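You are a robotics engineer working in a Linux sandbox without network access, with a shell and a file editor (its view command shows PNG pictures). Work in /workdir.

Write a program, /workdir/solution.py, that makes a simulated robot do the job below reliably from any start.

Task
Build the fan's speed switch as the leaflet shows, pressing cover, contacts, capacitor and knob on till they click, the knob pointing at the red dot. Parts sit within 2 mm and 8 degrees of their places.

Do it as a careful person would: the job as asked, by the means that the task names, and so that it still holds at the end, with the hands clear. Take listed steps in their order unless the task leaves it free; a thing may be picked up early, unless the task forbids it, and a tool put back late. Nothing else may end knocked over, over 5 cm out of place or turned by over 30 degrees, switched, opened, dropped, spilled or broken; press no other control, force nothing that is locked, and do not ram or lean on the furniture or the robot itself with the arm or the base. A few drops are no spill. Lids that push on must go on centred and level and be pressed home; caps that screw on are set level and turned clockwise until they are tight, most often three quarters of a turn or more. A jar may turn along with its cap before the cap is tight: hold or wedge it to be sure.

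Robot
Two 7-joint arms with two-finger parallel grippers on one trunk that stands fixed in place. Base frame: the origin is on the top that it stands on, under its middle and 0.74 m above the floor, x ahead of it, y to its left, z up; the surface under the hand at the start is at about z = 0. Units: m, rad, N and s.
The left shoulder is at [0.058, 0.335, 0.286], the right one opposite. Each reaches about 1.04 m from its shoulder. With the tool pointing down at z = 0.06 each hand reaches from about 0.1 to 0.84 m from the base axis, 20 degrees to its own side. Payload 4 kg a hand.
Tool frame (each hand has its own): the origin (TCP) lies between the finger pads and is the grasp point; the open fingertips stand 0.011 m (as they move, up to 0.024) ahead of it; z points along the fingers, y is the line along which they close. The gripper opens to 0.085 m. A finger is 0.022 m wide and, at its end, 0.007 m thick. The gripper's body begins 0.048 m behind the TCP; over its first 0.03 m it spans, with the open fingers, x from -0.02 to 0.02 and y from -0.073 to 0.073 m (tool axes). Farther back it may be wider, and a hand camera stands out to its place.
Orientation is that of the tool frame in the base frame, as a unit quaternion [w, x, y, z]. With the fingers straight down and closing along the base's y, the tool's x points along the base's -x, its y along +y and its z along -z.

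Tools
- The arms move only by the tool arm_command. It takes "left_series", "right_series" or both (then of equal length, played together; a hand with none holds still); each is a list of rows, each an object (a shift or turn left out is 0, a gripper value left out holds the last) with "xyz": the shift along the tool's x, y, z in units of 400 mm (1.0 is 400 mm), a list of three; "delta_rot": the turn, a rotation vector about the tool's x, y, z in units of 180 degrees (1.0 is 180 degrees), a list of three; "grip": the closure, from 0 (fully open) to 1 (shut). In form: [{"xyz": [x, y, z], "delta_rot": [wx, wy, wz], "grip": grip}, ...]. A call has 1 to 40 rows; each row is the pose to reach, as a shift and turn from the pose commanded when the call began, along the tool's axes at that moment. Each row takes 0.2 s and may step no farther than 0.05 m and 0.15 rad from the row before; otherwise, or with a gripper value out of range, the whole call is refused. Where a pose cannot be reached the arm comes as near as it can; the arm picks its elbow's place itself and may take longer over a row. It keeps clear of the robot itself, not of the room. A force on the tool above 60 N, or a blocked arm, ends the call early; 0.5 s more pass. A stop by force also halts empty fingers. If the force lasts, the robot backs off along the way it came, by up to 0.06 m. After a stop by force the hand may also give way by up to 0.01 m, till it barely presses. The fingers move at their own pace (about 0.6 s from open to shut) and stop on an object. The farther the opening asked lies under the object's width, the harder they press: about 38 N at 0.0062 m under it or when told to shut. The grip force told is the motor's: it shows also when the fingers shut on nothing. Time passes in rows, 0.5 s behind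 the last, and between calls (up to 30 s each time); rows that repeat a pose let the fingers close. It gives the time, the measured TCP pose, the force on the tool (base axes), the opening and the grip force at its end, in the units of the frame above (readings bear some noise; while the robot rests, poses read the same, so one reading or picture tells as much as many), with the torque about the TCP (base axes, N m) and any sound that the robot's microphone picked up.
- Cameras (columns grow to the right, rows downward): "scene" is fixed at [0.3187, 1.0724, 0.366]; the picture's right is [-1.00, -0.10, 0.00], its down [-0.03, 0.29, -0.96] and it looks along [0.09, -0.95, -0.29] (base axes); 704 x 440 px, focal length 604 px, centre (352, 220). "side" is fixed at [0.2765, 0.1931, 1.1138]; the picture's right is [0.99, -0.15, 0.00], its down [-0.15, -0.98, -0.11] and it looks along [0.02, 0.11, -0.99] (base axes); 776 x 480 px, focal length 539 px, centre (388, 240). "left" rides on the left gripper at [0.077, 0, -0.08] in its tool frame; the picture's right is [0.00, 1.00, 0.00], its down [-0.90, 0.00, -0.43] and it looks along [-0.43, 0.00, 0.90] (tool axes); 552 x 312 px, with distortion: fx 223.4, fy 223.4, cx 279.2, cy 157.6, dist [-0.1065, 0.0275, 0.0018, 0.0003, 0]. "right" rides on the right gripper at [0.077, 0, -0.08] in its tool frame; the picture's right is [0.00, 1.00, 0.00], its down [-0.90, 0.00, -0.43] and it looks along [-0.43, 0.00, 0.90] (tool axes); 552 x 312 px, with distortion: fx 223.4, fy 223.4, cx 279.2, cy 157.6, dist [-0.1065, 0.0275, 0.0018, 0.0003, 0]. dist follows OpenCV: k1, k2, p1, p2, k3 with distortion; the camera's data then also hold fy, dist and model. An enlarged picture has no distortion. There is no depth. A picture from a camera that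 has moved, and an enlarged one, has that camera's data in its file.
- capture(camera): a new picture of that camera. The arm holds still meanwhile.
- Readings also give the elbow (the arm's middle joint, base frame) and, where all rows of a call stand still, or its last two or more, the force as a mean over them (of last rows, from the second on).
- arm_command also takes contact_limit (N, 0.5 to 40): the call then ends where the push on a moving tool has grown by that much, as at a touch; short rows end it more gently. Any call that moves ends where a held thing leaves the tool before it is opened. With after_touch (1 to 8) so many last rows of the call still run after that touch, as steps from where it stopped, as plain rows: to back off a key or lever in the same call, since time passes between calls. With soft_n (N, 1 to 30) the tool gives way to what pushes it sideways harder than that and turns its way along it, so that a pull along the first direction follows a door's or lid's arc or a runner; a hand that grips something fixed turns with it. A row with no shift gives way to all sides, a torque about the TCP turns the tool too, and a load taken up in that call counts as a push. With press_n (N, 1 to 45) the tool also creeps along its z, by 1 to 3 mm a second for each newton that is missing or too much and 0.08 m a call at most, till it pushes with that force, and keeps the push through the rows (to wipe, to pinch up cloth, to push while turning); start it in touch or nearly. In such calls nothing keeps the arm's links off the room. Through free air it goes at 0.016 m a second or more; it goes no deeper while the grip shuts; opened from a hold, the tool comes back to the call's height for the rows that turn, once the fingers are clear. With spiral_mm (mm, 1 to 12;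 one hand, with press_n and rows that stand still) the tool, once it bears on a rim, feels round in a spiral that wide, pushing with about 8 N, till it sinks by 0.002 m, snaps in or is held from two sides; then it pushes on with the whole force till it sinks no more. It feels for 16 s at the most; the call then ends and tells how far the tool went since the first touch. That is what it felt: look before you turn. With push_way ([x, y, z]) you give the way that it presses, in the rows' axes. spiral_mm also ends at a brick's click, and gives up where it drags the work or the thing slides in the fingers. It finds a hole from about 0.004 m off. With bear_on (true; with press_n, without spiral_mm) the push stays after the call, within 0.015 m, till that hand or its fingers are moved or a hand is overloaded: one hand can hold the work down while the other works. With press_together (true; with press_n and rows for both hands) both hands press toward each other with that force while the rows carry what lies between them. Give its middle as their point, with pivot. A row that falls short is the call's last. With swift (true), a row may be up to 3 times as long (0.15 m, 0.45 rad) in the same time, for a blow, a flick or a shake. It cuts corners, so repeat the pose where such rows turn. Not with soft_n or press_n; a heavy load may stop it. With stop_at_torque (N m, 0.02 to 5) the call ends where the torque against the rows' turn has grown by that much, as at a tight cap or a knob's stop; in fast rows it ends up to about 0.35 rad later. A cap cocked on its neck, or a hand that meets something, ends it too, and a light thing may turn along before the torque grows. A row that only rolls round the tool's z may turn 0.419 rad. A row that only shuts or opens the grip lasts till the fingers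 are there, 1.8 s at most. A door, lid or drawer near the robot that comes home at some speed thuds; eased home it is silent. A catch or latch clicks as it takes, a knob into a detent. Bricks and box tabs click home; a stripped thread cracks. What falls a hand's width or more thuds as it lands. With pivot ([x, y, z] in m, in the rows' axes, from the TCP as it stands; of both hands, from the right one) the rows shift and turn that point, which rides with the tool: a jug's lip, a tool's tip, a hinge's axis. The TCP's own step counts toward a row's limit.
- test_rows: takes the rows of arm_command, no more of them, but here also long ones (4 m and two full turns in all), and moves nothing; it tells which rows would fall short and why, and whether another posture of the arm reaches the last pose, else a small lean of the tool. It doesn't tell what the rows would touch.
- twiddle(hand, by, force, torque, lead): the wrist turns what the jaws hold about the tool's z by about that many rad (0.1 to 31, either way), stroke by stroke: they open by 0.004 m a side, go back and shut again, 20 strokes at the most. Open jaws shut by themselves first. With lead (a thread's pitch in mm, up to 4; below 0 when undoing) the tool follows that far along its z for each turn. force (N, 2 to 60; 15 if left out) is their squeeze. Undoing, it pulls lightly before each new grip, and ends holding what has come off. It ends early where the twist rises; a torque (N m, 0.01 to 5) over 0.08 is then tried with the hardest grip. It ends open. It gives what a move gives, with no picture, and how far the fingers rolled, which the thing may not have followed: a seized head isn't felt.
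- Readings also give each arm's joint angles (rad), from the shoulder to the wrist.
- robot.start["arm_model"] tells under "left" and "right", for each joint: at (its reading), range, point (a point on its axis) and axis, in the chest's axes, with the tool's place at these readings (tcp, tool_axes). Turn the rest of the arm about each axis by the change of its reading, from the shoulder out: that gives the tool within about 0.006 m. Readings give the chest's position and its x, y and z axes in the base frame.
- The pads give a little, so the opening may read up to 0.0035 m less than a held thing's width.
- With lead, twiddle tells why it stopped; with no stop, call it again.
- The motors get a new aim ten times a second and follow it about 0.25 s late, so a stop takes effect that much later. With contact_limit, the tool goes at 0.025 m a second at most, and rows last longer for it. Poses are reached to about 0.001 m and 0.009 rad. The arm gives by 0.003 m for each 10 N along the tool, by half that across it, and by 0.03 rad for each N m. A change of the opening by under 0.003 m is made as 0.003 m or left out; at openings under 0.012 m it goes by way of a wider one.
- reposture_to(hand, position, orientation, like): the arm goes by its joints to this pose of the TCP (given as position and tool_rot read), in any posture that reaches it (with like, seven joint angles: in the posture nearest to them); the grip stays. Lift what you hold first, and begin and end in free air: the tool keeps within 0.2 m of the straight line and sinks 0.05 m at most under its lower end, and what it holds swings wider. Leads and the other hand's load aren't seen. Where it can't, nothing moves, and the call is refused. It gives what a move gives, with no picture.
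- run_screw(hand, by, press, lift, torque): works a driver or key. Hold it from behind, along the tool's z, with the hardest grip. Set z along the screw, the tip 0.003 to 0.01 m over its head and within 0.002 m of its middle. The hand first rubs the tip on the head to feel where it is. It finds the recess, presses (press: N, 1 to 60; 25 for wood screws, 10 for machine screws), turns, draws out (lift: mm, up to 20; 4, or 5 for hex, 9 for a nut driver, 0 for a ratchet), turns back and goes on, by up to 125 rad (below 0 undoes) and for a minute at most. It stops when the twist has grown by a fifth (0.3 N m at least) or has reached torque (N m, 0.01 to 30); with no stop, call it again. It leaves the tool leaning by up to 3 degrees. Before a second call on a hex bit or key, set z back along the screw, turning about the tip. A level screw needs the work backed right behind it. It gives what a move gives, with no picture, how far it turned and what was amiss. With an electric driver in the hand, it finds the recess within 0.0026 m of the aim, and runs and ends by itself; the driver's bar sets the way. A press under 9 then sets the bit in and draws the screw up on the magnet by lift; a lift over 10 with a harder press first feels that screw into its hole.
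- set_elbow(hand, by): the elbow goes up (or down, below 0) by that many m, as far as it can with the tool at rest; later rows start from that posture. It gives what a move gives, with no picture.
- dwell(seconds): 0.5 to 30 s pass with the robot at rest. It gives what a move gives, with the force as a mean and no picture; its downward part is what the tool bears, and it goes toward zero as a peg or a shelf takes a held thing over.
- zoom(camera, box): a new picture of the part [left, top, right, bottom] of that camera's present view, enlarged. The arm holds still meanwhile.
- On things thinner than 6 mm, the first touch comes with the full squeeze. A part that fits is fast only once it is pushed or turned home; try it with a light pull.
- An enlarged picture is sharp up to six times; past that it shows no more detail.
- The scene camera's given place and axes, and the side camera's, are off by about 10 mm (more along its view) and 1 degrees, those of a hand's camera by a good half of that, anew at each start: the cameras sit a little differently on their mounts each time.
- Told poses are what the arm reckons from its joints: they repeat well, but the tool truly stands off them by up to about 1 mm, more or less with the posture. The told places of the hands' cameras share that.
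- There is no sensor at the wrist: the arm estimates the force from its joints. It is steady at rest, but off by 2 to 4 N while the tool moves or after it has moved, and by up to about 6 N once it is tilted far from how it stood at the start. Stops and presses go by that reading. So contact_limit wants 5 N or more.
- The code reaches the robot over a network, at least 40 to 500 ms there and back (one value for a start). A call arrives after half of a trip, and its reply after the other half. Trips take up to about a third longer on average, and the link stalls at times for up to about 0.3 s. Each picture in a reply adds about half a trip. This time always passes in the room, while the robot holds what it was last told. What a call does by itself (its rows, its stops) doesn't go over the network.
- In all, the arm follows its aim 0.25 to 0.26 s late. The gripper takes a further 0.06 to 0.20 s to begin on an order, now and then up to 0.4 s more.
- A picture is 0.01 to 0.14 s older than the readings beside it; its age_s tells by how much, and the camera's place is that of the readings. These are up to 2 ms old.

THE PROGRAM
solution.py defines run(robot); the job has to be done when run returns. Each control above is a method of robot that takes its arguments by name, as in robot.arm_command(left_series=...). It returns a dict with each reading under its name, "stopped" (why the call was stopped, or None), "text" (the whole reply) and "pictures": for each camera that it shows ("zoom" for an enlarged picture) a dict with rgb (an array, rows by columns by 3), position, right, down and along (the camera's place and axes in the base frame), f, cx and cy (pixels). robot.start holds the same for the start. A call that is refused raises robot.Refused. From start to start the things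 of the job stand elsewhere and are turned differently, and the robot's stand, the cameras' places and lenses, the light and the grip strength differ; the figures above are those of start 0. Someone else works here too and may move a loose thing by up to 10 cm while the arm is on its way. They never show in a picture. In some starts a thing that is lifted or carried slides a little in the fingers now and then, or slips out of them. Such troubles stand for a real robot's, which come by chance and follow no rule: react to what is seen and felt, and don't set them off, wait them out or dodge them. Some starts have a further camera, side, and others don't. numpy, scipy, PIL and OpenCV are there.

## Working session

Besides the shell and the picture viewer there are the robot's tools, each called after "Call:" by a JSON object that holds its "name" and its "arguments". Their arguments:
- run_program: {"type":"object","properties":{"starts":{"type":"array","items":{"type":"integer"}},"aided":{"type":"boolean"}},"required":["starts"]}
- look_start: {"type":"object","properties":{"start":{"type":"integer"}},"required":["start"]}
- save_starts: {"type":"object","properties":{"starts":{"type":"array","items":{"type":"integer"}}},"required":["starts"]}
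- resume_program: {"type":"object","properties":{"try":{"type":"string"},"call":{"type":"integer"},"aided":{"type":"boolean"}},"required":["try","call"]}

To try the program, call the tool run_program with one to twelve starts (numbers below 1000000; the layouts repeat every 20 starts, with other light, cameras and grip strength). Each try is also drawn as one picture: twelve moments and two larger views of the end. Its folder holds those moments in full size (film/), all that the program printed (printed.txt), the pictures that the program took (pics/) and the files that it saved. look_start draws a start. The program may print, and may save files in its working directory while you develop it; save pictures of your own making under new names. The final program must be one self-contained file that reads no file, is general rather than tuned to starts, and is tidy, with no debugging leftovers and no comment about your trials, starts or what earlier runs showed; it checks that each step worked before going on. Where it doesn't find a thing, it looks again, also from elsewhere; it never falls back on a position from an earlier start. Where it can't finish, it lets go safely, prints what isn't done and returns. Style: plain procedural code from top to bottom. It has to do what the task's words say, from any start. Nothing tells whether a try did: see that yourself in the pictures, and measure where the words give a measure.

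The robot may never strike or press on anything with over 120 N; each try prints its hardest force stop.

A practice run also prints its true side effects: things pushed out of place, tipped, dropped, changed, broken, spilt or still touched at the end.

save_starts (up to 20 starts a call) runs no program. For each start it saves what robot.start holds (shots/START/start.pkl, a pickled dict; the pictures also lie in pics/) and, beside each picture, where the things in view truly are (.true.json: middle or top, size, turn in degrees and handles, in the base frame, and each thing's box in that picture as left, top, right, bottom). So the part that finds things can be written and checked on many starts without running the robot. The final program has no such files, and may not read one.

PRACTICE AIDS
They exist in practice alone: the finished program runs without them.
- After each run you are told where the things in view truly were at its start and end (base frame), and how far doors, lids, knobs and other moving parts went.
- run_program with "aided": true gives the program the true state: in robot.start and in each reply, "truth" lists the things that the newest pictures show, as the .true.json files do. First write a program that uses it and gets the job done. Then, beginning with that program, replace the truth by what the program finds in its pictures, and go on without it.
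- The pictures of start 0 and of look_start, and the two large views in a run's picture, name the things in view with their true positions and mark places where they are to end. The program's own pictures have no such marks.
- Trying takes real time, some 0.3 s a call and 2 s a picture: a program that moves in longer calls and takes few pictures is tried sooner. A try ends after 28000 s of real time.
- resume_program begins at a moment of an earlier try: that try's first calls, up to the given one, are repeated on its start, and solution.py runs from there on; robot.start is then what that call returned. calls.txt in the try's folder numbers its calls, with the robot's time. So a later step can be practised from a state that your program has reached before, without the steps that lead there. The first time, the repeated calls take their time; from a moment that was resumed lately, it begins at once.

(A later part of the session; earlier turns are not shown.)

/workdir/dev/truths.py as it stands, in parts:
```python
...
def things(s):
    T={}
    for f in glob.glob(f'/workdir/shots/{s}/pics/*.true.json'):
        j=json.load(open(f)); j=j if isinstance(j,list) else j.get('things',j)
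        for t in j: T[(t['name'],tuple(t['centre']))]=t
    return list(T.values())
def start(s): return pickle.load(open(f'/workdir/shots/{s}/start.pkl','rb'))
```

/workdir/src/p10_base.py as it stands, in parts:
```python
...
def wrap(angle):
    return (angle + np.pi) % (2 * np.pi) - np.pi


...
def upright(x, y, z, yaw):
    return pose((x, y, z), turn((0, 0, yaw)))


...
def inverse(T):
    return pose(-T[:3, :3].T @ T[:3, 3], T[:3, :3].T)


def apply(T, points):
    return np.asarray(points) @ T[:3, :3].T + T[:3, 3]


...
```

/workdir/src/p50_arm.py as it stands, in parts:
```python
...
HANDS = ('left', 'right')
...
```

```bash
cd /workdir; cat src/p50_arm.py src/p55_cameras.py src/p60_room.py src/p70_foot.py
```

```text
# ---------------------------------------------------------------- the arms

HANDS = ('left', 'right')
UPPER_ARM, FOREARM, WRIST_TO_TCP, SHOULDER_HEIGHT = 0.4208, 0.3143, 0.3095, 0.286
FULL_OPENING, ARM_GIVE = 0.085, 0.32 * MM
CAMERA_MOUNT = pose((0.077, 0, -0.0802), turn((0, -0.4448, 0)) @ turn((0, 0, np.pi / 2)))
DOWN = np.diag([-1.0, 1.0, -1.0])
CLEAR_HEIGHT = 0.075

now = {}


class Trouble(Exception):
    """Something that keeps the present attempt from going on."""


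def begin(robot):
    now.clear()
    now.update(robot=robot, reading=robot.start, hand=None, snapped=False, placed=[], loose=[],
               aim={}, settled={}, mount={},
               base={hand: np.array(robot.start['arm_model'][hand]['point'][0][:2]) for hand in HANDS})
    for hand in HANDS:
        take_reading(hand, robot.start)


def take_reading(hand, reading):
    """Notes a reply after which the commanded pose is the measured one."""
    now['reading'] = reading
    now['aim'][hand], now['settled'][hand] = tool_pose(hand), 0


def other(hand):
    return HANDS[1 - HANDS.index(hand)]


def tool_pose(hand):
    w, x, y, z = now['reading'][hand + '_tool_rot']
    return pose(now['reading'][hand + '_position'], Rotation.from_quat([x, y, z, w]).as_matrix())


def opening(hand):
    return now['reading'][hand + '_opening']


def pointing_down(position, heading, lean=(0, 0)):
    """The tool down, with its camera looking toward the heading; lean is a turn about the base's x and y."""
    return pose(position, turn((*lean, 0)) @ turn((0, 0, heading)) @ DOWN)


def heading_of(T):
    return yaw_of(T[:3, :3] @ DOWN)


def lean_of(T):
    return turn_of(T[:3, :3] @ DOWN @ turn((0, 0, -heading_of(T))))[:2]


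def wrist_of(T):
    return T[:3, 3] - WRIST_TO_TCP * T[:3, 2]


def bearing(hand, position):
    """Distance and direction of a place from the arm's base."""
    x, y = np.asarray(position)[:2] - now['base'][hand]
    return np.hypot(x, y), np.arctan2(y, x)


def wrist_roll(hand, T):
    return wrap(heading_of(T) - bearing(hand, wrist_of(T))[1] - np.pi)


def stretch(hand, T):
    """The distance from the shoulder to the wrist."""
    return np.linalg.norm(wrist_of(T) - (*now['base'][hand], SHOULDER_HEIGHT))


def elbow_up(hand, T):
    """The joint angles that hold an upright tool at T with the elbow straight up."""
    out, direction = bearing(hand, wrist_of(T))
    elbow = np.arccos((stretch(hand, T) ** 2 - UPPER_ARM ** 2 - FOREARM ** 2) / (2 * UPPER_ARM * FOREARM))
    shoulder = (np.arctan2(out, wrist_of(T)[2] - SHOULDER_HEIGHT)
                - np.arctan2(FOREARM * np.sin(elbow), UPPER_ARM + FOREARM * np.cos(elbow)))
    sign = -1 if hand == 'left' else 1
    return np.array([sign * direction, shoulder, 0, elbow, 0, np.pi - shoulder - elbow, sign * wrist_roll(hand, T)])


def rows_to(hand, poses):
    steps = [difference(now['aim'][hand], T) for T in poses]
    return [{'xyz': (step[:3] / 0.4).tolist(), 'delta_rot': (step[3:] / np.pi).tolist()} for step in steps]


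def send(hand, poses, gap=None, touching=False, **options):
    """Plays the poses as rows, with the fingers at gap. Tells why the call stopped, if it did."""
    rows = rows_to(hand, poses)
    if gap is not None:
        rows[0]['grip'] = float(np.clip(1 - gap / FULL_OPENING, 0, 1))
    now['reading'] = reading = now['robot'].arm_command(**{hand + '_series': rows}, **options)
    now['snapped'] |= any(sound in str(reading.get('heard', '')) for sound in ('snap', 'click'))
    error = difference(poses[-1], tool_pose(hand))
    if reading['stopped'] or 'press_n' in options:
        take_reading(hand, reading)
    elif touching:
        now['aim'][hand] = poses[-1]
    else:
        # The commanded pose isn't told, and the joints move in small steps: average it from the readings.
        strayed = np.linalg.norm(error[:3]) > 2.5 * MM or np.linalg.norm(error[3:]) > 0.02
        now['settled'][hand] = 1 if strayed else min(now['settled'][hand] + 1, 10)
        now['aim'][hand] = nudged(poses[-1], error / now['settled'][hand])
    return reading['stopped']


def line(start, goal, pace=0.03):
    step = difference(start, goal)
    count = int(max(np.linalg.norm(step[:3]) / pace, np.linalg.norm(step[3:]) / 0.12)) + 1
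    return [nudged(start, step * (i + 1) / count) for i in range(count)]


def slide(hand, goal, pace=0.02, **options):
    """A short straight move."""
    return send(hand, line(now['aim'][hand], goal, pace) + [goal], **options)


def feel_down(hand, goal, force, pace=0.005):
    """Goes straight down to the goal, or until the push has grown by the force. Tells whether it was stopped."""
    stopped = slide(hand, goal, pace, contact_limit=force, touching=True)
    if stopped:
        now['aim'][hand] = raised(goal, tool_pose(hand)[2, 3] - goal[2, 3])
    return bool(stopped)


def press(hand, force, **options):
    """Pushes straight down with the force, where the tool stands."""
    T = now['aim'][hand]
    if not send(hand, [T] * 5, press_n=force, push_way=(-T[2, :3]).tolist(), **options):
        now['aim'][hand] = raised(now['aim'][hand], -ARM_GIVE * max(0.0, now['reading'][hand + '_ft_force'][2]))


def set_fingers(hand, gap, touching=False):
    send(hand, [now['aim'][hand]] * 3, gap=gap, touching=touching)


def kept_off(point, centre, distance):
    """The shift that takes a point out to at least that distance from an upright axis."""
    away = np.r_[point[:2] - centre, 0]
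    return max(0.0, distance - np.linalg.norm(away)) * unit(away)


def swing(hand, start, goal):
    """The way between two poses that keeps off the robot's columns and within the wrist's range of roll."""
    ends = np.array([[*T[:3, 3], *lean_of(T), wrist_roll(hand, T)] for T in (start, goal)])
    columns = [(centre, min(0.19, *np.linalg.norm(ends[:, :2] - centre, axis=1)))
               for centre in (np.zeros(2), now['base'][other(hand)])]
    least = min(0.26, *[bearing(hand, wrist_of(T))[0] for T in (start, goal)])
    count = int(max(np.linalg.norm(ends[1, :3] - ends[0, :3]) / 0.035, abs(ends[1, 5] - ends[0, 5]) / 0.14)) + 1
    for count in range(count, count + 100):
        poses = [start]
        for values in np.linspace(*ends, count + 1)[1:]:
            T = pointing_down(values[:3] + sum(kept_off(values, *column) for column in columns), 0, values[3:5])
            T = shifted(T, kept_off(wrist_of(T), now['base'][hand], least))
            poses.append(pointing_down(T[:3, 3], values[5] + bearing(hand, wrist_of(T))[1] + np.pi, values[3:5]))
        steps = np.array([difference(A, B) for A, B in zip(poses, poses[1:])])
        if np.linalg.norm(steps[:, :3], axis=1).max() < 0.035 and np.linalg.norm(steps[:, 3:], axis=1).max() < 0.14:
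            break
    return poses[1:]


def route(hand, start, goal, below=0.025):
    """Up, across and down to the goal. Below tells how far the hand or its load reaches under the TCP."""
    over = [raised(T, max(0.0, CLEAR_HEIGHT + below - T[2, 3])) for T in (start, goal)]
    up = line(start, over[0], 0.02) + [over[0]] if over[0][2, 3] > start[2, 3] else []
    down = [over[1]] + line(over[1], goal, 0.02) if over[1][2, 3] > goal[2, 3] else []
    return up + swing(hand, *over) + down


def reachable(hand, *goals):
    """Whether the arm could go to these poses, one after the other."""
    poses, start = [], now['aim'][hand]
    for goal in goals:
        poses += route(hand, start, goal)[::-5][::-1]
        start = goal
    try:
        return 'every row is in reach' in now['robot'].test_rows(**{hand + '_series': rows_to(hand, poses)})['text']
    except now['robot'].Refused:
        return False


def travel(hand, goal, below=0.025, gap=None, **options):
    poses = route(hand, now['aim'][hand], goal, below)
    for part in np.array_split(np.array(poses), len(poses) // 21 + 1):
        if send(hand, [*part, part[-1]], gap=gap, **options):
            raise Trouble('a move was stopped: %s' % now['reading']['stopped'])
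    if np.linalg.norm(difference(goal, tool_pose(hand))[:3]) > 4 * MM:
        raise Trouble('the %s arm does not reach its goal' % hand)


def raise_elbow(hand):
    """Takes the posture with the elbow straight up, where the tool stands."""
    T = now['aim'][hand]
    if abs(elbow_up(hand, T) - now['reading'][hand + '_joint angles']).max() > 0.4:
        x, y, z, w = Rotation.from_matrix(T[:3, :3]).as_quat().tolist()
        take_reading(hand, now['robot'].reposture_to(hand=hand, position=T[:3, 3].tolist(), orientation=[w, x, y, z],
                                                     like=elbow_up(hand, T).tolist()))


# ---------------------------------------------------------------- the cameras

def told_pose(picture):
    axes = np.stack([picture['right'], picture['down'], picture['along']], 1)
    return pose(picture['position'], Rotation.from_matrix(axes).as_matrix())


def fixed_views(pictures):
    return [view_of(picture, told_pose(picture)) for picture in pictures.values()]


def mount_of(hand):
    return now['mount'].get(hand, CAMERA_MOUNT)


def hand_view(hand, picture):
    """A hand camera's picture, with the camera's corrected pose, the tool's pose and the fingers in it."""
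    tool = told_pose(picture) @ inverse(CAMERA_MOUNT)
    view = view_of(picture, tool @ mount_of(hand))
    view.update(tool=tool, fingers=(finger_shape(opening(hand), 0.4), tool))
    return view


def wide_view(hand):
    return hand_view(hand, now['robot'].capture(camera=hand)['pictures'][hand])


def lens_pixels(hand, points):
    """Where points fall in the hand camera's plain picture, and that picture's size."""
    lens = now['robot'].start['pictures'][hand]
    q = apply(inverse(tool_pose(hand) @ mount_of(hand)), points)
    xy = q[:, :2] / np.maximum(q[:, 2:], 0.01)
    r2 = np.minimum((xy ** 2).sum(1, keepdims=True), 2)
    k1, k2 = lens.get('dist', (0, 0))[:2]
    size = np.array(lens['rgb'].shape[1::-1])
    return np.clip(lens['f'] * xy * (1 + k1 * r2 + k2 * r2 ** 2) + (lens['cx'], lens['cy']), 0, size), size


def enlarged(hand, middle, half, size):
    middle = np.clip(middle, half, size - half)
    edges = np.r_[middle - half, middle + half].round().astype(int).tolist()
    return hand_view(hand, now['robot'].zoom(camera=hand, box=edges)['pictures']['zoom'])


def look_at(hand, points, margin):
    """An enlarged picture from the hand's camera that shows the points with a margin round them."""
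    pixels, size = lens_pixels(hand, (np.asarray(points)[:, None] + margin * np.r_[np.eye(3), -np.eye(3)]).reshape(-1, 3))
    low, high = pixels.min(0), pixels.max(0)
    return enlarged(hand, (low + high) / 2, size / 2 * np.clip(((high - low) / size).max(), 1 / 6, 0.98), size)


def mosaic(hand, centre, half):
    """A sharp view straight down on a square of the table, pieced together from enlarged pictures."""
    cell, enlargement = 0.45 * MM, 2.5
    pixels, size = lens_pixels(hand, level_grid(centre, half, half / 4, 0).reshape(-1, 3))
    low, high, reach = pixels.min(0), pixels.max(0), size / 2 / enlargement
    counts = np.ceil(np.maximum(high - low - 2 * reach, 0) / (1.85 * reach)).astype(int) + 1
    columns, rows = [np.linspace(low[k] + reach[k], high[k] - reach[k], counts[k]) for k in (0, 1)]
    pieces = [enlarged(hand, np.array([u, v]), reach, size) for u in columns for v in rows]
    floor = level_grid(centre, half, cell, 0)
    total, weights = 0, 1e-6
    for piece in pieces:
        spots = project(piece, floor)[0]
        weight = np.clip(np.minimum(spots - 2, piece['size'] - 3 - spots).min(-1, keepdims=True), 0, 20)
        total, weights = total + weight * colours_at({**piece, 'tones': piece['rgb']}, floor), weights + weight
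    eye = pieces[0]['camera'][:3, 3]
    flat = {'rgb': (total / weights).astype(np.uint8), 'f': eye[2] / cell,
            'cx': (eye[1] - floor[0, 0, 1]) / cell + 0.5, 'cy': (eye[0] - floor[0, 0, 0]) / cell + 0.5}
    view = view_of(flat, pose(eye, [[0, 1, 0], [1, 0, 0], [0, 0, -1]]))
    view.update(tool=pieces[0]['tool'], fingers=pieces[0]['fingers'], shown=weights[..., 0] > 1)
    return view


# ---------------------------------------------------------------- room for the arms

def work_places():
    """The middles of the foot and of the trays to its sides."""
    return apply(now['bench'], [(x, 0, 0) for x in (0, -TRAY_DISTANCE, TRAY_DISTANCE)])


def has_room(hand):
    """Whether the arm stands in front of the work. Behind it, the wall and its shelf leave the elbow no room."""
    return apply(inverse(now['bench']), (*now['base'][hand], 0))[1] < -0.01


def within_reach(hand, T):
    """A first test of a pose: the arm's stretch, the wrist's roll, and room for the camera."""
    camera = apply(T, (0.08, 0, -0.085))
    _, y, z = apply(inverse(now['bench']), camera)
    columns = np.linalg.norm(np.array([(0, 0), *now['base'].values()]) - camera[:2], axis=1)
    return (0.25 < stretch(hand, T) < 0.72 and abs(wrist_roll(hand, T)) < 2.7
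            and columns.min() > 0.1 and y < 0.11 + 0.45 * z)


def effort(hand, start, goal):
    """A measure of how long a move takes."""
    return max(np.linalg.norm(goal[:2, 3] - start[:2, 3]) / 0.25, abs(wrist_roll(hand, goal) - wrist_roll(hand, start)))


def out_of_the_way(hand, position, slack=0.0):
    """Whether an arm with its tool at this position points away from the work."""
    base = now['base'][hand]
    arm = np.linspace(base, position[:2], 12)
    return all(np.linalg.norm(arm - place, axis=1).min() > min(0.26, 0.94 * np.linalg.norm(place - base)) - slack
               for place in work_places()[:, :2])


def park(hand):
    """Takes an arm out of the other's way by the shortest swing, unless it is there already."""
    start = now['aim'][hand]
    if out_of_the_way(hand, start[:3, 3], 0.015):
        return
    direction = bearing(hand, start[:3, 3])[1]
    height = 0.2 if start[2, 3] < 0.2 else min(start[2, 3], 0.26)
    for angle in direction + np.array(sorted(np.arange(-2.4, 2.41, 0.05), key=abs)):
        position = np.r_[now['base'][hand] + 0.31 * np.array([np.cos(angle), np.sin(angle)]), height]
        if out_of_the_way(hand, position) and np.linalg.norm(position[:2]) > 0.3:
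            break
    else:
        raise Trouble('the %s arm has nowhere to wait' % hand)
    goal = pointing_down(position, angle + np.pi + np.clip(wrist_roll(hand, start), -2.5, 2.5))
    if has_room(hand):
        travel(hand, goal, below=height - CLEAR_HEIGHT)
        return
    for T in route(hand, start, goal):
        excess = now['reading'][hand + '_elbow'][2] - 0.58
        if excess > 0.01:
            take_reading(hand, now['robot'].set_elbow(hand=hand, by=-excess))
        if slide(hand, T, 0.04, contact_limit=20):
            raise Trouble('the %s arm met something on its way aside' % hand)


def go_over(hand, place, height=0.17, below=0.025, gap=None, shun=()):
    """Brings the hand's camera over a place, from another side than the headings to shun."""
    options = []
    for shift in grid((0.12, 0, 0), (0, 0.12, 0), 0.03):
        for heading in np.arange(12) * np.pi / 6:
            T = pointing_down((*(place[:2] + shift[:2]), height), heading)
            if within_reach(hand, T) and within_reach(hand, raised(T, -0.03)):
                ahead, aside = T[:2, :2].T @ shift[:2]
                cost = np.hypot(ahead - 0.02, 0.6 * aside) / 0.02 + effort(hand, now['aim'][hand], T)
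                options.append((cost + sum(8 * np.cos(heading - old) for old in shun), T))
    options.sort(key=lambda option: option[0])
    for _, T in options[:4] + options[4::12]:
        if reachable(hand, T):
            travel(hand, T, below, gap)
            return
    raise Trouble('the %s arm finds no place to look from' % hand)


# ---------------------------------------------------------------- finding the foot

def box_corners(T, width, depth, bottom, top):
    return apply(T, np.array([(x * width / 2, y * depth / 2, z) for x in (-1, 1) for y in (-1, 1) for z in (bottom, top)]) * MM)


def fitting_corners(foot):
    return box_corners(foot, 165, 125, DECK, DECK + 10) + apply(pose(rotation=foot[:3, :3]), (0, 0.01, 0))


def placed_things(foot):
    return [(KINDS[kind]['shape'], foot @ place) for kind, place in now['placed']]


def search_foot(hand, held=()):
    """Looks for the foot in the hand camera's whole picture. Gives its pose, or None."""
    sure, rough = rough_foot([wide_view(hand)])
    if sure < 0.2:
        return None
    view = look_at(hand, box_corners(rough, 200, 200, 0, DECK), 0.02)
    shape = joined(FOOT, *[moved(*thing) for thing in placed_things(np.eye(4))])
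    guesses = [upright(*rough[:2, 3], 0, yaw) for yaw in np.arange(0, 2 * np.pi, 0.07)]
    T, quality = locate(view, shape, guesses, grid((0.045, 0, 0), (0, 0.045, 0), 3 * MM), 3 * MM,
                        (0.01, 0.01, 0.01, 0.02, 0.02, 0.05), [view['fingers'], *held])
    return T if quality > 0.45 else None


def find_foot(hand, near, held=(), below=0.025):
    """Finds the foot with the hand's camera: from over the place where it is thought to be, then from round there."""
    for shift in ((0, 0), (0, -0.08), (-0.18, 0), (0.18, 0), (-0.3, -0.08), (0.3, -0.08)):
        try:
            go_over(hand, apply(near, (*shift, 0)), below=below, gap=None if held else FULL_OPENING)
        except Trouble:
            continue
        T = search_foot(hand, [(shape, tool_pose(hand) @ hold) for shape, hold in held])
        if T is not None:
            now['foot'] = upright(*T[:2, 3], 0, yaw_of(T))
            return
    raise Trouble('the fan foot is not to be seen')


def solve_mount(hand, sightings):
    """Finds how the camera sits on the hand, and the foot on the table, from sightings of it at several headings."""
    marks = box_corners(np.eye(4), 140, 110, DECK, POST_TOP)

    def misfits(x):
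        foot = now['foot'] @ upright(x[6], x[7], 0, x[8])
        errors = [x[:6] / (0.02, 0.02, 0.02, 0.03, 0.03, 0.03)]
        for view, T in sightings:
            corrected = {**view, 'camera': view['tool'] @ nudged(CAMERA_MOUNT, x[:6])}
            errors.append((project(corrected, apply(foot, marks))[0] - project(view, apply(T, marks))[0]).ravel())
        return np.concatenate(errors)

    fit = least_squares(misfits, np.zeros(9), x_scale=0.001, loss='soft_l1')
    now['mount'][hand] = nudged(CAMERA_MOUNT, fit.x[:6])
    now['foot'] = now['foot'] @ upright(fit.x[6], fit.x[7], 0, fit.x[8])
    return np.sqrt(np.mean(fit.fun[6:] ** 2))


def calibrate(hand):
    """Measures the camera's true place on the hand by looking at the foot from all round."""
    for attempt in range(3):
        find_foot(hand, now['foot'])
        middle = apply(now['foot'], (0, -0.01 * attempt, 0.14))
        sign = np.sign(wrist_roll(hand, now['aim'][hand])) or 1
        sightings = []
        for roll in sign * np.array([2.2, 0.75, -0.75, -2.2]):
            goal = pointing_down(middle, bearing(hand, middle)[1] + np.pi + roll)
            if not reachable(hand, goal):
                continue
            travel(hand, goal)
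            view = look_at(hand, fitting_corners(now['foot']), 0.015)
            others = [view['fingers'], *placed_things(now['foot'])]
            guesses = [nudged(now['foot'], (0, 0, 0, 0, 0, yaw)) for yaw in (0, -0.03, 0.03)]
            T, quality = locate(view, FOOT, guesses, grid((0.03, 0, 0), (0, 0.03, 0), 2 * MM), 2 * MM,
                                (0.01, 0.01, 0.01, 0.02, 0.02, 0.03), others)
            T, quality = refine(view, FITTINGS, T, T, (0.01, 0.01, 0.01, 0.03, 0.03, 0.03),
                                [view['fingers'], *placed_things(T)], (3, 3, 2, 2, 1.5, 1.5, 1.5), 900)
            if quality > 0.5:
                sightings.append((view, T))
        if len(sightings) >= 3 and solve_mount(hand, sightings) < 3:
            return
    now['mount'].pop(hand, None)
    raise Trouble('the %s camera could not be calibrated' % hand)


def take_over(hand):
    """Makes this hand the working one."""
    if now['hand'] == hand:
        return
    park(other(hand))
    now['hand'] = hand
    if hand not in now['mount']:
        go_over(hand, apply(now['foot'], (0, -0.04, 0)), 0.2, gap=FULL_OPENING)
        raise_elbow(hand)
        calibrate(hand)
```

```bash
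cd /workdir; for f in dev/b.sh dev/debug.py dev/lib.py dev/show.py dev/stage1.py dev/stage2.py dev/bx.sh dev/exp.py dev/exp_head.py dev/truths.py; do echo "=== $f"; cat $f; done; ls runs; cat runs/013_start1/trace.txt | head -60
```

```text
=== dev/b.sh
#!/bin/bash
cd /workdir; cat src/p*.py $@ dev/debug.py > solution.py; python -c "import ast;ast.parse(open('solution.py').read())"
=== dev/debug.py


# ======== development logging
import pickle, time as _time, traceback
LOG=[]
def log(*a):
    with open('trace.txt','a') as f: print(*a,file=f)
np.set_printoptions(suppress=True,linewidth=220,precision=3)
def mm(v): return np.round(np.asarray(v)*1e3,1)
def keep(view,shape=None,T=None,q=0,others=(),tag='',**k):
    v={a:b for a,b in view.items() if a not in('tones','rgb','fingers')}; v['jpg']=cv2.imencode('.webp',view['rgb'],[cv2.IMWRITE_WEBP_QUALITY,96])[1]; v['opening']=opening(now['hand']) if now.get('hand') else 0
    name=lambda s:next((n for n,K in KINDS.items() if K['shape'] is s),'FITTINGS' if s is FITTINGS else 'FOOT' if s is FOOT else None)
    LOG.append(dict(view=v,shape=(name(shape) or 'FOOT') if shape is not None else None,T=T,q=q,others=[(name(s),P) for s,P in others if name(s)],tag=tag,truth=now.get('truth'),**k)); return len(LOG)-1
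def caller(n=2):
    import sys
    return sys._getframe(n).f_code.co_name
_send=send
def send(hand,poses,gap=None,touching=False,**o):
    s=_send(hand,poses,gap,touching,**o); r=now['reading']; o.pop('push_way',0)
    log('    send',hand[0],caller(3),len(poses),'' if gap is None else 'gap %.4f'%gap,o or '','to',mm(poses[-1][:3,3]),'err',mm(tool_pose(hand)[:3,3]-poses[-1][:3,3]),'F',r[hand+'_ft_force'],'op',r[hand+'_opening'],r[hand+'_finger_force'],'el',round(r[hand+'_elbow'][2],2),'q7',r[hand+'_joint angles'][6],[l[:110] for l in r['text'].split('\n') if not l.startswith(('left','right','chest','time'))] or '','t',r['time'])
    return s
_locate=locate
def locate(view,shape,guesses,shifts,step,spread,others=(),**k):
    t=_time.time(); T,q=_locate(view,shape,guesses,shifts,step,spread,others,**k)
    if caller() not in QUIET:
        i=keep(view,shape,T,q,others,caller(),guess=guesses[0]); log('  locate#%d'%i,caller(),LOG[i]['shape'],'q %.2f'%q,'d',mm(difference(guesses[0],T)),'%.1fs'%(_time.time()-t))
    return T,q
QUIET=('parts_in',)
_mosaic=mosaic
def mosaic(hand,centre,half):
    v=_mosaic(hand,centre,half); log('  mosaic#%d'%keep(v,tag='mosaic',foot=now['foot'],placed=list(now['placed'])),mm(centre)); return v
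_solve=solve_mount
def solve_mount(hand,s):
    r=_solve(hand,s); log('  mount',hand,len(s),'rms %.2f'%r,mm(difference(CAMERA_MOUNT,now['mount'][hand])),'foot',mm(now['foot'][:3,3]),round(np.degrees(yaw_of(now['foot'])),2)); return r
_reach=reachable
def reachable(hand,*g):
    r=_reach(hand,*g)
    if not r: log('  unreachable',hand,caller(),[(mm(T[:3,3]),round(np.degrees(heading_of(T))),np.round(lean_of(T),2)) for T in g],now.get('why'))
    return r
class Spy:
    def __init__(s,r): s.r=r; s.start=r.start; s.Refused=r.Refused
    def __getattr__(s,n):
        f=getattr(s.r,n)
        def g(**k):
            try: x=f(**k)
            except s.r.Refused as e: log('  REFUSED',n,e); raise
            if n=='test_rows': now['why']=x['text'][:170]
            if n in('reposture_to','set_elbow'): log('  ',n,k.get('by',''),x[k['hand']+'_joint angles'],x[k['hand']+'_elbow'],x['stopped'],x['time'])
            if 'truth' in x and n in('zoom','capture'): now['truth']=x['truth']
            return x
        return g
_Trouble=Trouble
class Trouble(_Trouble):
    def __init__(s,*a): super().__init__(*a); log('!!! TROUBLE',caller(),*a)
_run=run
def run(robot):
    t=_time.time()
    try: _run(Spy(robot))
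    except Exception: log(traceback.format_exc()); raise
    finally:
        pickle.dump(LOG,open('log.pkl','wb')); log('real %.0f s'%(_time.time()-t))
=== dev/lib.py
import glob,pickle,sys,time
sys.path.insert(0,'/workdir/dev')
for _f in sorted(glob.glob('/workdir/src/p*.py')): exec(compile(open(_f).read(),_f,'exec'))
from truths import things,start
np.set_printoptions(precision=3,suppress=True,linewidth=200)
def draw(view,shape,T,others=(),k=1,img=None,col=(0,255,255),count=600):
    if img is None: img=cv2.resize(view['rgb'][...,::-1],None,fx=k,fy=k,interpolation=cv2.INTER_CUBIC)
    pts=edge_points(view,shape,T,others,count)
    for u in project(view,apply(T,pts['at']))[0]:
        cv2.circle(img,tuple(np.round(((u+.5)*k-.5)*16).astype(int)),9,col,-1,cv2.LINE_AA,4)
    return img
def tile(ims,cols,name='/workdir/dev/m.png'):
    h=max(i.shape[0] for i in ims); w=max(i.shape[1] for i in ims)
    ims=[np.pad(i,((0,h-i.shape[0]),(0,w-i.shape[1]),(0,0))) for i in ims]
    while len(ims)%cols: ims.append(np.zeros_like(ims[0]))
    cv2.imwrite(name,np.vstack([np.hstack(ims[i:i+cols]) for i in range(0,len(ims),cols)]))
def label(im,t):
    im=np.ascontiguousarray(im); cv2.putText(im,str(t),(3,12),0,0.45,(255,0,255),1); return im
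def retone(v):
    v['tones']=cv2.GaussianBlur(v['rgb'].astype(np.float32),(0,0),0.7); return v
def load(run):
    L=pickle.load(open(glob.glob(f'/workdir/runs/{run}*/log.pkl')[0],'rb'))
    sh=lambda n:FITTINGS if n=='FITTINGS' else FOOT if n=='FOOT' else KINDS[n]['shape']
    for l in L:
        v=l['view']; v['rgb']=cv2.imdecode(v['jpg'],1); retone(v); v['fingers']=(finger_shape(v['opening'],.4),v['tool'])
        l['name']=l['shape']; l['shape']=sh(l['shape']) if l['shape'] else None; l['others']=[v['fingers']]+[(sh(n),P) for n,P in l['others']]
    return L
=== dev/show.py
exec(open('/workdir/dev/lib.py').read())
# show.py cols scale run:idx,idx ... [raw]
cols=int(sys.argv[1]); k=float(sys.argv[2]); raw='raw' in sys.argv; ims=[]
for a in sys.argv[3:]:
    if a=='raw': continue
    run,idx=a.split(':'); L=load(run)
    idx=[i for i,l in enumerate(L) if l['tag']==idx] if idx[0].isalpha() else eval('['+idx+']')
    for i in idx:
        l=L[i]; im=draw(l['view'],l['shape'],l['T'],l['others'],k=k) if l['shape'] is not None and not raw else cv2.resize(l['view']['rgb'][...,::-1],None,fx=k,fy=k,interpolation=cv2.INTER_AREA if k<1 else cv2.INTER_CUBIC)
        ims.append(label(im,f"{run}:{i} {l['tag']} {l['q']:.2f}"))
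tile(ims,cols)
=== dev/stage1.py
import pickle
LOG=[]
def log(*a):
    with open('trace.txt','a') as f: print(*a,file=f)
np.set_printoptions(suppress=True,linewidth=200)
_send=send
def send(hand,poses,gap=None,touching=False,**o):
    s=_send(hand,poses,gap,touching,**o); r=now['reading']
    log('  send',len(poses),gap,o,'goal',np.round(poses[-1][:3,3]*1e3,1),'err',np.round((tool_pose(hand)[:3,3]-poses[-1][:3,3])*1e3,1),'F',r[hand+'_ft_force'],'open',r[hand+'_opening'],r[hand+'_finger_force'],s,[l for l in r['text'].split('\n') if not l.startswith(('left','right','chest','time'))],'t',r['time'])
    return s
_locate=locate
def locate(view,shape,guesses,shifts,step,spread,others=()):
    T,q=_locate(view,shape,guesses,shifts,step,spread,others)
    LOG.append(dict(view={k:v for k,v in view.items() if k!='tones'},shape=shape,T=T,q=q,others=list(others),tag=now.get('tag',''),guess=guesses[len(guesses)//2]))
    log('  locate#%d'%(len(LOG)-1),now.get('tag'),'q %.2f'%q,'d',np.round(difference(guesses[len(guesses)//2],T)*1e3,1))
    return T,q
def corners(kind,T):
    w,d,h=KINDS[kind]['size']; return apply(T,np.array([(x*w/2,y*d/2,z*h) for x in(-1,1) for y in(-1,1) for z in(0,1)])*MM)
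def placed(): return [(KINDS[k]['shape'],now['foot']@P) for k,P in now['placed']]
def sight_foot(hand,around,margin,others=(),span=2e-3):
    v=look_at(hand,around,margin); T=now['foot']; now['tag']='foot'
    T,q=locate(v,FITTINGS,[T],grid((span,0,0),(0,span,0),.5e-3),.5e-3,(2e-3,2e-3,1e-3,3e-3,3e-3,.01),[v['fingers'],*placed(),*others])
    return T,q
def run(robot):
    begin(robot); hand='left'
    now['mount'][hand]=nudged(CAMERA_MOUNT,np.load('/workdir/dev/cal1.npy'))
    now['foot']=upright(.3463,.219,0,-2.2787); fy=yaw_of(now['foot'])
    try:
        done=list(PRE)
        for i in done: now['placed'].append((STEPS[i][0],pose(np.array(STEPS[i][1])*MM)))
        if not done: reposture(hand,pointing_down((.4,.3,.2),fy+np.pi))
        for i,(kind,place,entry,click) in enumerate(STEPS):
            if i in done: continue
            K=KINDS[kind]; log('=====',i,kind)
            travel(hand,now['aim'][hand])
            tr=robot.capture(camera='side')['truth']
            t=[t for t in tr if kind.split()[0] in t['name'] and t['foot_top_z'][0]<.01][0]
            P=upright(*t['centre'][:2],TRAY_FLOOR,np.radians(t['yaw'])); w=K['width']*MM
            off=np.pi if K['across']==1 else -np.pi/2
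            def grasp(P): return pointing_down(P[:3,3]+UP*(K['tip']*MM+finger_reach(w)),yaw_of(P)+off)
            gap=min(w+.012,.085)
            travel(hand,raised(grasp(P),.05),gap=gap)
            v=look_at(hand,corners(kind,P),.008); now['tag']=kind+' tray'
            P,q=locate(v,K['shape'],[P],grid((3e-3,0,0),(0,3e-3,0),.5e-3),.5e-3,(3e-3,3e-3,.3e-3,1e-3,1e-3,.03 if K['period'] else 1e-4),[v['fingers']])
            if q<.3:
                log('moved?'); tr=robot.capture(camera='side')['truth']
                t=[t for t in tr if kind.split()[0] in t['name'] and t['foot_top_z'][0]<.01][0]; P=upright(*t['centre'][:2],TRAY_FLOOR,np.radians(t['yaw']))
                travel(hand,raised(grasp(P),.05),gap=gap); v=look_at(hand,corners(kind,P),.008)
                P,q=locate(v,K['shape'],[P],grid((3e-3,0,0),(0,3e-3,0),.5e-3),.5e-3,(3e-3,3e-3,.3e-3,1e-3,1e-3,.03 if K['period'] else 1e-4),[v['fingers']])
            P=upright(*P[:2,3],TRAY_FLOOR,yaw_of(P)); G=grasp(P)
            slide(hand,raised(G,.025)); slide(hand,G,pace=.005,contact_limit=10)
            v=look_at(hand,corners(kind,P),.005); now['tag']=kind+' between'
            P2,q=locate(v,K['shape'],[P],grid((2e-3,0,0),(0,2e-3,0),.5e-3),.5e-3,(3e-3,3e-3,.3e-3,1e-3,1e-3,.03 if K['period'] else 1e-4),[v['fingers']])
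            set_fingers(hand,0,True)
            H=inverse(v['tool'])@P2; H0=inverse(G)@P; H0[0,3],H0[2,3]=H[0,3],H[2,3]; H=H0
            goal=now['foot']@pose(np.array(place)*MM); lift=(entry-place[2])*MM
            hover=raised(goal,lift+.005)@inverse(H)
            travel(hand,hover,below=H[2,3])
            for k in range(2):
                v=look_at(hand,corners(kind,tool_pose(hand)@H),.004); now['tag']=kind+' held'
                T=v['tool']@H; sp=np.abs(H[:3,:3].T)@[1e-3,.3e-3,.5e-3]; sr=np.abs(H[:3,:3].T)@[3e-3,.01,3e-3 if kind!='knob' else .03]
                T,q=locate(v,K['shape'],[T],grid(v['tool'][:3,0]*1.5e-3,v['tool'][:3,2]*.5e-3,.5e-3),.5e-3,np.r_[sp,sr],[v['fingers']])
                H=inverse(v['tool'])@T; log('   H',np.round(difference(inverse(H0),inverse(H))*1e3,2))
                F,q=sight_foot(hand,np.r_[apply(now['foot'],[[0,0,.024]]),[goal[:3,3]]],.035,[(K['shape'],T)])
                now['foot']=upright(*F[:3,3],yaw_of(F)); goal=now['foot']@pose(np.array(place)*MM)
                log('   lateral now',np.round(difference(goal,T)*1e3,2))
                if k==0: slide(hand,raised(goal,lift+.002)@inverse(H))
            now['clicked']=False
            end=raised(goal,-.001)@inverse(H)
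            slide(hand,raised(goal,lift+.0015)@inverse(H))
            slide(hand,end,pace=.002,contact_limit=10,touching=True)
            log('   height',np.round(difference(goal,tool_pose(hand)@H)*1e3,1))
            if click:
                for f in (20,30,40):
                    if now['clicked']: break
                    send(hand,[now['aim'][hand]]*6,press_n=f)
                    log('   height',np.round(difference(goal,tool_pose(hand)@H)*1e3,1),now['clicked'])
            v=look_at(hand,corners(kind,goal),.008); now['tag']=kind+' in'; LOG.append(dict(view={k:x for k,x in v.items() if k!='tones'},shape=K['shape'],T=v['tool']@H,q=0,others=[v['fingers']],tag='in',guess=goal))
            set_fingers(hand,w+(.003 if kind=='contact' else .006),True)
            slide(hand,raised(now['aim'][hand],.045),pace=.01)
            tr=robot.capture(camera='side')['truth']; log('   TRUTH',[(t['name'],t['centre'],t['foot_top_z'],t['yaw'],t['tilt']) for t in tr if (kind.split()[0] in t['name'] and t['foot_top_z'][0]>.01) or 'foot' in t['name']],'goal',np.round(goal[:3,3],4))
            v=look_at(hand,corners(kind,goal),.008); now['tag']=kind+' placed'
            T,q=locate(v,K['shape'],[goal],grid((1e-3,0,0),(0,0,2e-3),.5e-3),.5e-3,(1e-3,1e-3,2e-3,1e-2,1e-2,.03),[v['fingers'],*placed(),(FITTINGS,now['foot'])])
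            now['placed'].append((kind,pose(np.array(place)*MM)))
    finally:
        pickle.dump(LOG,open('log.pkl','wb'))
=== dev/stage2.py

def run(robot):
    begin(robot)
    sure, now['bench'] = rough_foot(fixed_views({c:p for c,p in robot.start['pictures'].items() if c!='side'}))
    now['foot']=now['bench']; log('rough',sure,mm(now['foot'][:3,3]),np.degrees(yaw_of(now['foot'])))
    hands=sorted([h for h in HANDS if has_room(h)],key=lambda h:abs(bearing(h,now['foot'][:3,3])[0]-.42))
    for hand in hands:
        take_over(hand); now['bench']=now['foot']; park(other(hand))
        for p in work_places()[1:]:
            try:
                go_over(hand,p); mosaic(hand,p,.14)
            except Trouble: pass
    park(hand)
=== dev/bx.sh
#!/bin/bash
cd /workdir; cat src/p10_base.py src/p20_mesh.py src/p30_parts.py src/p40_fit.py src/p45_search.py src/p50_arm.py dev/exp_head.py dev/exp.py > solution.py
=== dev/exp.py
def rows_to(hand,poses):
    return [{'xyz': (s[:3]/.4).tolist(),'delta_rot':(s[3:]/np.pi).tolist()} for s in (difference(now['aim'][hand],T) for T in poses)]
def run(robot):
    import time
    begin(robot); hand='left'
    for name,ps in (('ok',[pointing_down((.3,.1,.15),1.5),pointing_down((.3,.1,.05),1.5)]),('far',[pointing_down((.3,.1,.15),1.5),pointing_down((.9,.1,.05),1.5)]),
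        ('near',[pointing_down((.3,.2,.15),1.5),pointing_down((.2,.25,.05),1.5)]),('pole',[pointing_down((.2,.0,.15),1.5),pointing_down((.1,.0,.05),3.1),pointing_down((.1,.0,.05),1.5),pointing_down((.13,.0,.05),0.5)]),
        ('other',[pointing_down((.2,-.1,.15),1.5),pointing_down((.168,-.33,.04),1.5)])):
        t=time.time()
        try:
            r=robot.test_rows(left_series=rows_to(hand,ps)); print(name,{k:v for k,v in r.items()},round(time.time()-t,1))
        except robot.Refused as e: print(name,'refused',e)
    for b in ([100,50,300,250],[100,50,200,250]):
        p=robot.zoom(camera='left',box=b)['pictures']['zoom']; print(p['rgb'].shape,{k:v for k,v in p.items() if k!='rgb'})
=== dev/exp_head.py

np.set_printoptions(suppress=True,linewidth=200,precision=2)
_send=send
def send(hand,poses,gap=None,touching=False,**o):
    s=_send(hand,poses,gap,touching,**o); r=now['reading']
    print('send',len(poses),gap,o,'pos',np.round(tool_pose(hand)[:3,3]*1e3,1),'F',r[hand+'_ft_force'],'M',r[hand+'_moment'],'open',r[hand+'_opening'],[l[:260] for l in r['text'].split('\n') if not l.startswith(('left','right','chest','time'))],'t',r['time'])
    return s
def truth(word):
    tr=now['robot'].capture(camera='side')['truth']; print('   TRUTH',[(t['name'],t['centre'],t['foot_top_z'],t['yaw'],t['tilt']) for t in tr if word in t['name'] and t['foot_top_z'][0]>.01])
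def begin(robot):
    now.clear(); now.update(robot=robot, reading=robot.start, placed=[], loose=[], clicked=False, aim={}, settled={}, mount={}, base={'left':np.array([.06,.33]),'right':np.array([.06,-.33])})
    for hand in HANDS: now['aim'][hand], now['settled'][hand] = tool_pose(hand), 1
=== dev/truths.py
import pickle,json,glob,numpy as np
def things(s):
    T={}
    for f in glob.glob(f'/workdir/shots/{s}/pics/*.true.json'):
        j=json.load(open(f)); j=j if isinstance(j,list) else j.get('things',j)
        for t in j: T[(t['name'],tuple(t['centre']))]=t
    return list(T.values())
def start(s): return pickle.load(open(f'/workdir/shots/{s}/start.pkl','rb'))
002_start0
003_start15
003_start6
004_start0
005_start0
006_start0
007_start0
008_start0
009_start0
012_start1
013_start1
013_start14
013_start2
rough 2.1466973 [250. -30.   0.] -102.0
    send r park 9   to [ 271.6 -556.6  260. ] err [-0.3 -0.2 -0.1] F [0.2, -0.6, -0.1] op 0.0852 0.1 el 0.53 q7 2.623  t 2.6
    send l go_over 10 gap 0.0850  to [180.9 -21.7 200. ] err [-0.4 -0.2  0.6] F [1.6, -1.2, 1.7] op 0.0852 0.0 el 0.69 q7 1.702  t 5.2
   reposture_to  [1.166, 0.281, -0.091, 1.904, 0.03, 0.96, 1.869] [0.1112, 0.226, 0.69] None 7.1
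    send l go_over 3 gap 0.0850  to [220. -30. 170.] err [ 0.8 -0.4  0.4] F [0.0, -2.0, 1.1] op 0.0852 0.1 el 0.68 q7 1.976  t 8.4
  locate#0 search_foot FOOT q 0.74 d [   -7.4   -20.9     9.9    -7.6    -2.5 -1753.1] 0.3s
    send l calibrate 3   to [232.6 -90.9 140. ] err [-0.1 -0.4  0. ] F [0.2, -0.3, 0.4] op 0.0852 0.1 el 0.65 q7 2.133  t 10.2
  locate#1 calibrate FOOT q 0.57 d [ 0.3  1.2  5.4 -2.5  0.5 -1.9] 0.1s
    send l calibrate 12   to [232.6 -90.9 140. ] err [-0.3 -0.   0. ] F [1.1, 0.4, -0.2] op 0.0852 0.1 el 0.65 q7 0.929  t 13.4
  locate#2 calibrate FOOT q 0.55 d [-4.4  2.3  6.4 -1.4  4.3  9.9] 0.1s
    send l calibrate 12   to [232.6 -90.9 140. ] err [-0.2  0.4  0.5] F [1.4, -1.2, 0.3] op 0.0852 0.1 el 0.63 q7 -0.326  t 16.7
  locate#3 calibrate FOOT q 0.52 d [-5.1  1.   4.4 -1.6 -1.7 23.6] 0.1s
    send l calibrate 12   to [232.6 -90.9 140. ] err [-0.1 -0.  -0.2] F [-0.2, -0.4, -0.1] op 0.0852 0.2 el 0.59 q7 -1.541  t 19.9
  locate#4 calibrate FOOT q 0.59 d [-3.  -1.1  6.2  6.7 -1.7 -7.9] 0.1s
  mount left 4 rms 1.37 [ 2.2 -2.1  7.2  6.5 -0.2  2. ] foot [233.6 -88.6   0. ] -100.39
    send r park 5   to [ 166.3 -621.2  259.9] err [-0.1  0.2 -0.2] F [0.6, 0.9, 0.1] op 0.0852 0.0 el 0.51 q7 2.56  t 21.7
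    send l go_over 9   to [306.9 147.4 170. ] err [-0.2  0.6  0.7] F [0.8, -1.4, -0.4] op 0.0852 0.1 el 0.68 q7 -0.7  t 24.2
  mosaic#5 [276.9 147.4   0. ]
    send l go_over 15   to [ 190.4 -294.7  170. ] err [ 0.1 -0.1  0.6] F [1.5, 1.1, 0.6] op 0.0852 0.0 el 0.5 q7 -2.04  t 28.8
  mosaic#6 [ 190.4 -324.7    0. ]
    send l park 19   to [ 115.8 -205.   200. ] err [ 0.2  0.4 -0.1] F [0.5, 0.0, 1.8] op 0.0852 0.1 el 0.59 q7 -1.963  t 34.4
    send l park 18   to [  55.1 -181.8  200. ] err [-0.2  0.1  0.1] F [1.0, -0.7, 0.8] op 0.0852 0.0 el 0.61 q7 -1.993  t 38.6
    send l park 18   to [-189.9   -5.8  200. ] err [  32.8 -100.1   -0.1] F [1.1, -1.6, 0.2] op 0.0852 0.0 el 0.62 q7 -2.868  t 45.4
  REFUSED arm_command row 1 steps farther than a row can; nothing moved
Traceback (most recent call last):
  File "solution.py", line 983, in run
    try: _run(Spy(robot))
         ~~~~^^^^^^^^^^^^
  File "solution.py", line 920, in run
    take_over(hand); now['bench']=now['foot']; park(other(hand))
    ~~~~~~~~~^^^^^^
  File "solution.py", line 907, in take_over
    park(other(hand))
    ~~~~^^^^^^^^^^^^^
  File "solution.py", line 789, in park
    travel(hand, goal, below=height - CLEAR_HEIGHT)
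    ~~~~~~^^^^^^^^^^^^^^^^^^^^^^^^^^^^^^^^^^^^^^^^^
  File "solution.py", line 652, in travel
    if send(hand, [*part, part[-1]], gap=gap, **options):
       ~~~~^^^^^^^^^^^^^^^^^^^^^^^^^^^^^^^^^^^^^^^^^^^^^
  File "solution.py", line 944, in send
    s=_send(hand,poses,gap,touching,**o); r=now['reading']; o.pop('push_way',0)
  File "solution.py", line 559, in send
    now['reading'] = reading = now['robot'].arm_command(**{hand + '_series': rows}, **options)
                               ~~~~~~~~~~~~~~~~~~~~~~~~^^^^^^^^^^^^^^^^^^^^^^^^^^^^^^^^^^^^^^^
  File "solution.py", line 970, in g
    try: x=f(**k)
           ~^^^^^
Refused: row 1 steps farther than a row can; nothing moved

real 49 s
```

```bash
cd /workdir; ls runs/013_start1 runs/013_start1/pics | head -40; python dev/show.py 3 0.55 013_start1:mosaic 013_start2:mosaic 013_start14:mosaic
```

```text
runs/013_start1:
calls.txt
film
film.png
log.pkl
pics
printed.txt
solution.py
trace.txt

runs/013_start1/pics:
000_left.json
000_left.png
000_right.json
000_right.png
000_scene.json
000_scene.png
000_side.json
000_side.png
008_left.json
008_left.png
009_zoom.json
009_zoom.png
012_zoom.json
012_zoom.png
016_zoom.json
016_zoom.png
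020_zoom.json
020_zoom.png
023_zoom.json
023_zoom.png
028_zoom.json
028_zoom.png
029_zoom.json
029_zoom.png
030_zoom.json
030_zoom.png
031_zoom.json
031_zoom.png
032_zoom.json
```

View /workdir/dev/m.png

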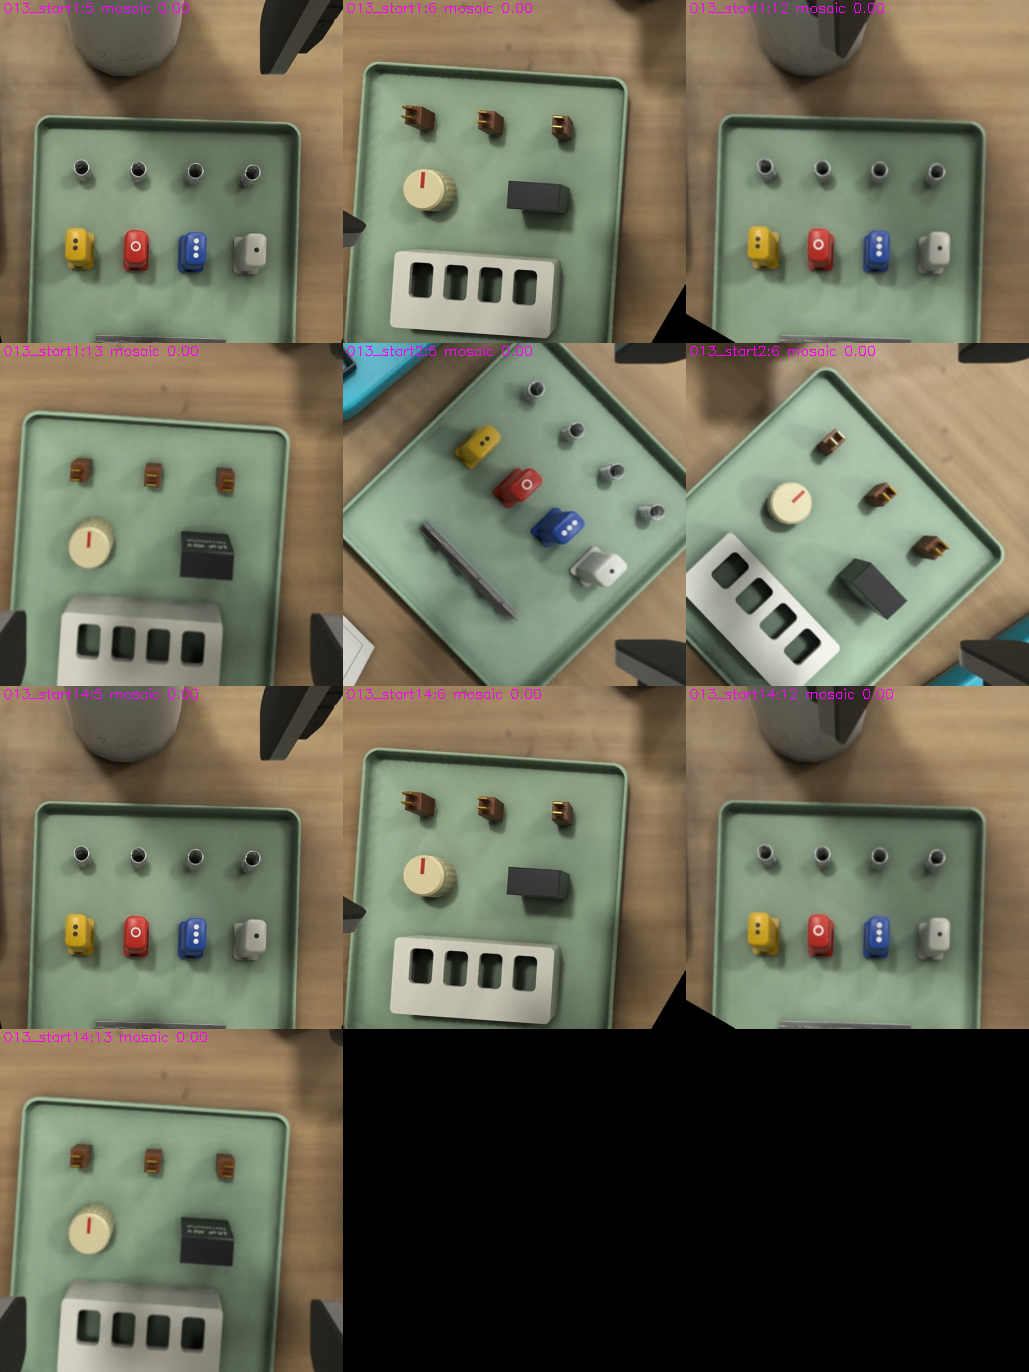

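```bash
cd /workdir; sed -i "s#glob.glob(f'/workdir/runs/{run}\*/log.pkl')\[0\]#sorted(glob.glob(f'/workdir/runs/{run}/log.pkl') or glob.glob(f'/workdir/runs/{run}*/log.pkl'))[0]#" dev/lib.py; cat > /tmp/a.py <<'E'
exec(open('/workdir/dev/lib.py').read())
for s in range(20):
    T=things(s); f=[t for t in T if 'foot' in t['name']][0]
    if s==0: print(sorted({t['name'] for t in T})); print(f)
    F=upright(*f['centre'][:2],0,np.radians(f['yaw'])); b=start(s)['arm_model']
    out=[]
    for t in T:
        if 'tray' in t['name']: out.append((np.round(apply(inverse(F),t['centre'])[:2]*1e3), round(wrap(np.radians(t['yaw']-f['yaw']))*57.3),t.get('size')))
    print(s,np.round(f['centre'][:2],3),f['yaw'],out,[np.round(apply(inverse(F),b[h]['point'][0])[:2],2) for h in HANDS])
E
python /tmp/a.py
```

```text
['blue switch key', 'capacitor', 'contact block', 'key spring', 'latch bar', 'red switch key', 'switch cover', 'timer knob', 'weighted fan foot', 'white switch key', 'yellow switch key']
{'name': 'weighted fan foot', 'centre': [0.346, 0.22, 0.025], 'size': [0.197, 0.164, 0.05], 'yaw': -131.0, 'tilt': 0, 'foot_top_z': [0.0, 0.05], 'box': [-6, -4, 102, 140]}
0 [0.346 0.22 ] -131.0 [] [array([ 0.1 , -0.29]), array([0.6 , 0.14])]
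1 [ 0.232 -0.088] -101.0 [] [array([-0.38, -0.25]), array([ 0.27, -0.12])]
2 [0.382 0.209] -143.0 [] [array([ 0.18, -0.29]), array([0.58, 0.24])]
3 [0.357 0.211] -137.0 [] [array([ 0.14, -0.29]), array([0.59, 0.19])]
4 [ 0.214 -0.085] -84.0 [] [array([-0.43, -0.11]), array([ 0.23, -0.18])]
5 [0.393 0.215] -133.0 [] [array([ 0.14, -0.32]), array([0.63, 0.13])]
6 [0.401 0.2  ] -140.0 [] [array([ 0.18, -0.32]), array([0.6 , 0.19])]
7 [0.398 0.205] -130.0 [] [array([ 0.12, -0.34]), array([0.63, 0.08])]
8 [0.379 0.209] -148.0 [] [array([ 0.21, -0.27]), array([0.56, 0.29])]
9 [0.374 0.223] -126.0 [] [array([ 0.1 , -0.32]), array([0.63, 0.07])]
10 [0.364 0.243] -133.0 [] [array([ 0.14, -0.28]), array([0.63, 0.17])]
11 [0.368 0.207] -141.0 [] [array([ 0.16, -0.29]), array([0.58, 0.22])]
12 [0.371 0.202] -134.0 [] [array([ 0.12, -0.31]), array([0.6 , 0.15])]
13 [0.36  0.236] -142.0 [] [array([ 0.18, -0.26]), array([0.58, 0.26])]
14 [0.187 0.129] -89.0 [] [array([-0.2 , -0.12]), array([ 0.46, -0.13])]
15 [0.358 0.215] -136.0 [] [array([ 0.13, -0.29]), array([0.59, 0.19])]
16 [0.385 0.19 ] -130.0 [] [array([ 0.1 , -0.34]), array([0.61, 0.09])]
17 [ 0.232 -0.101] -87.0 [] [array([-0.44, -0.15]), array([ 0.22, -0.18])]
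18 [ 0.368 -0.184] -56.0 [] [array([-0.6 ,  0.03]), array([-0.05, -0.34])]
19 [0.188 0.124] -99.0 [] [array([-0.18, -0.16]), array([ 0.47, -0.06])]
```

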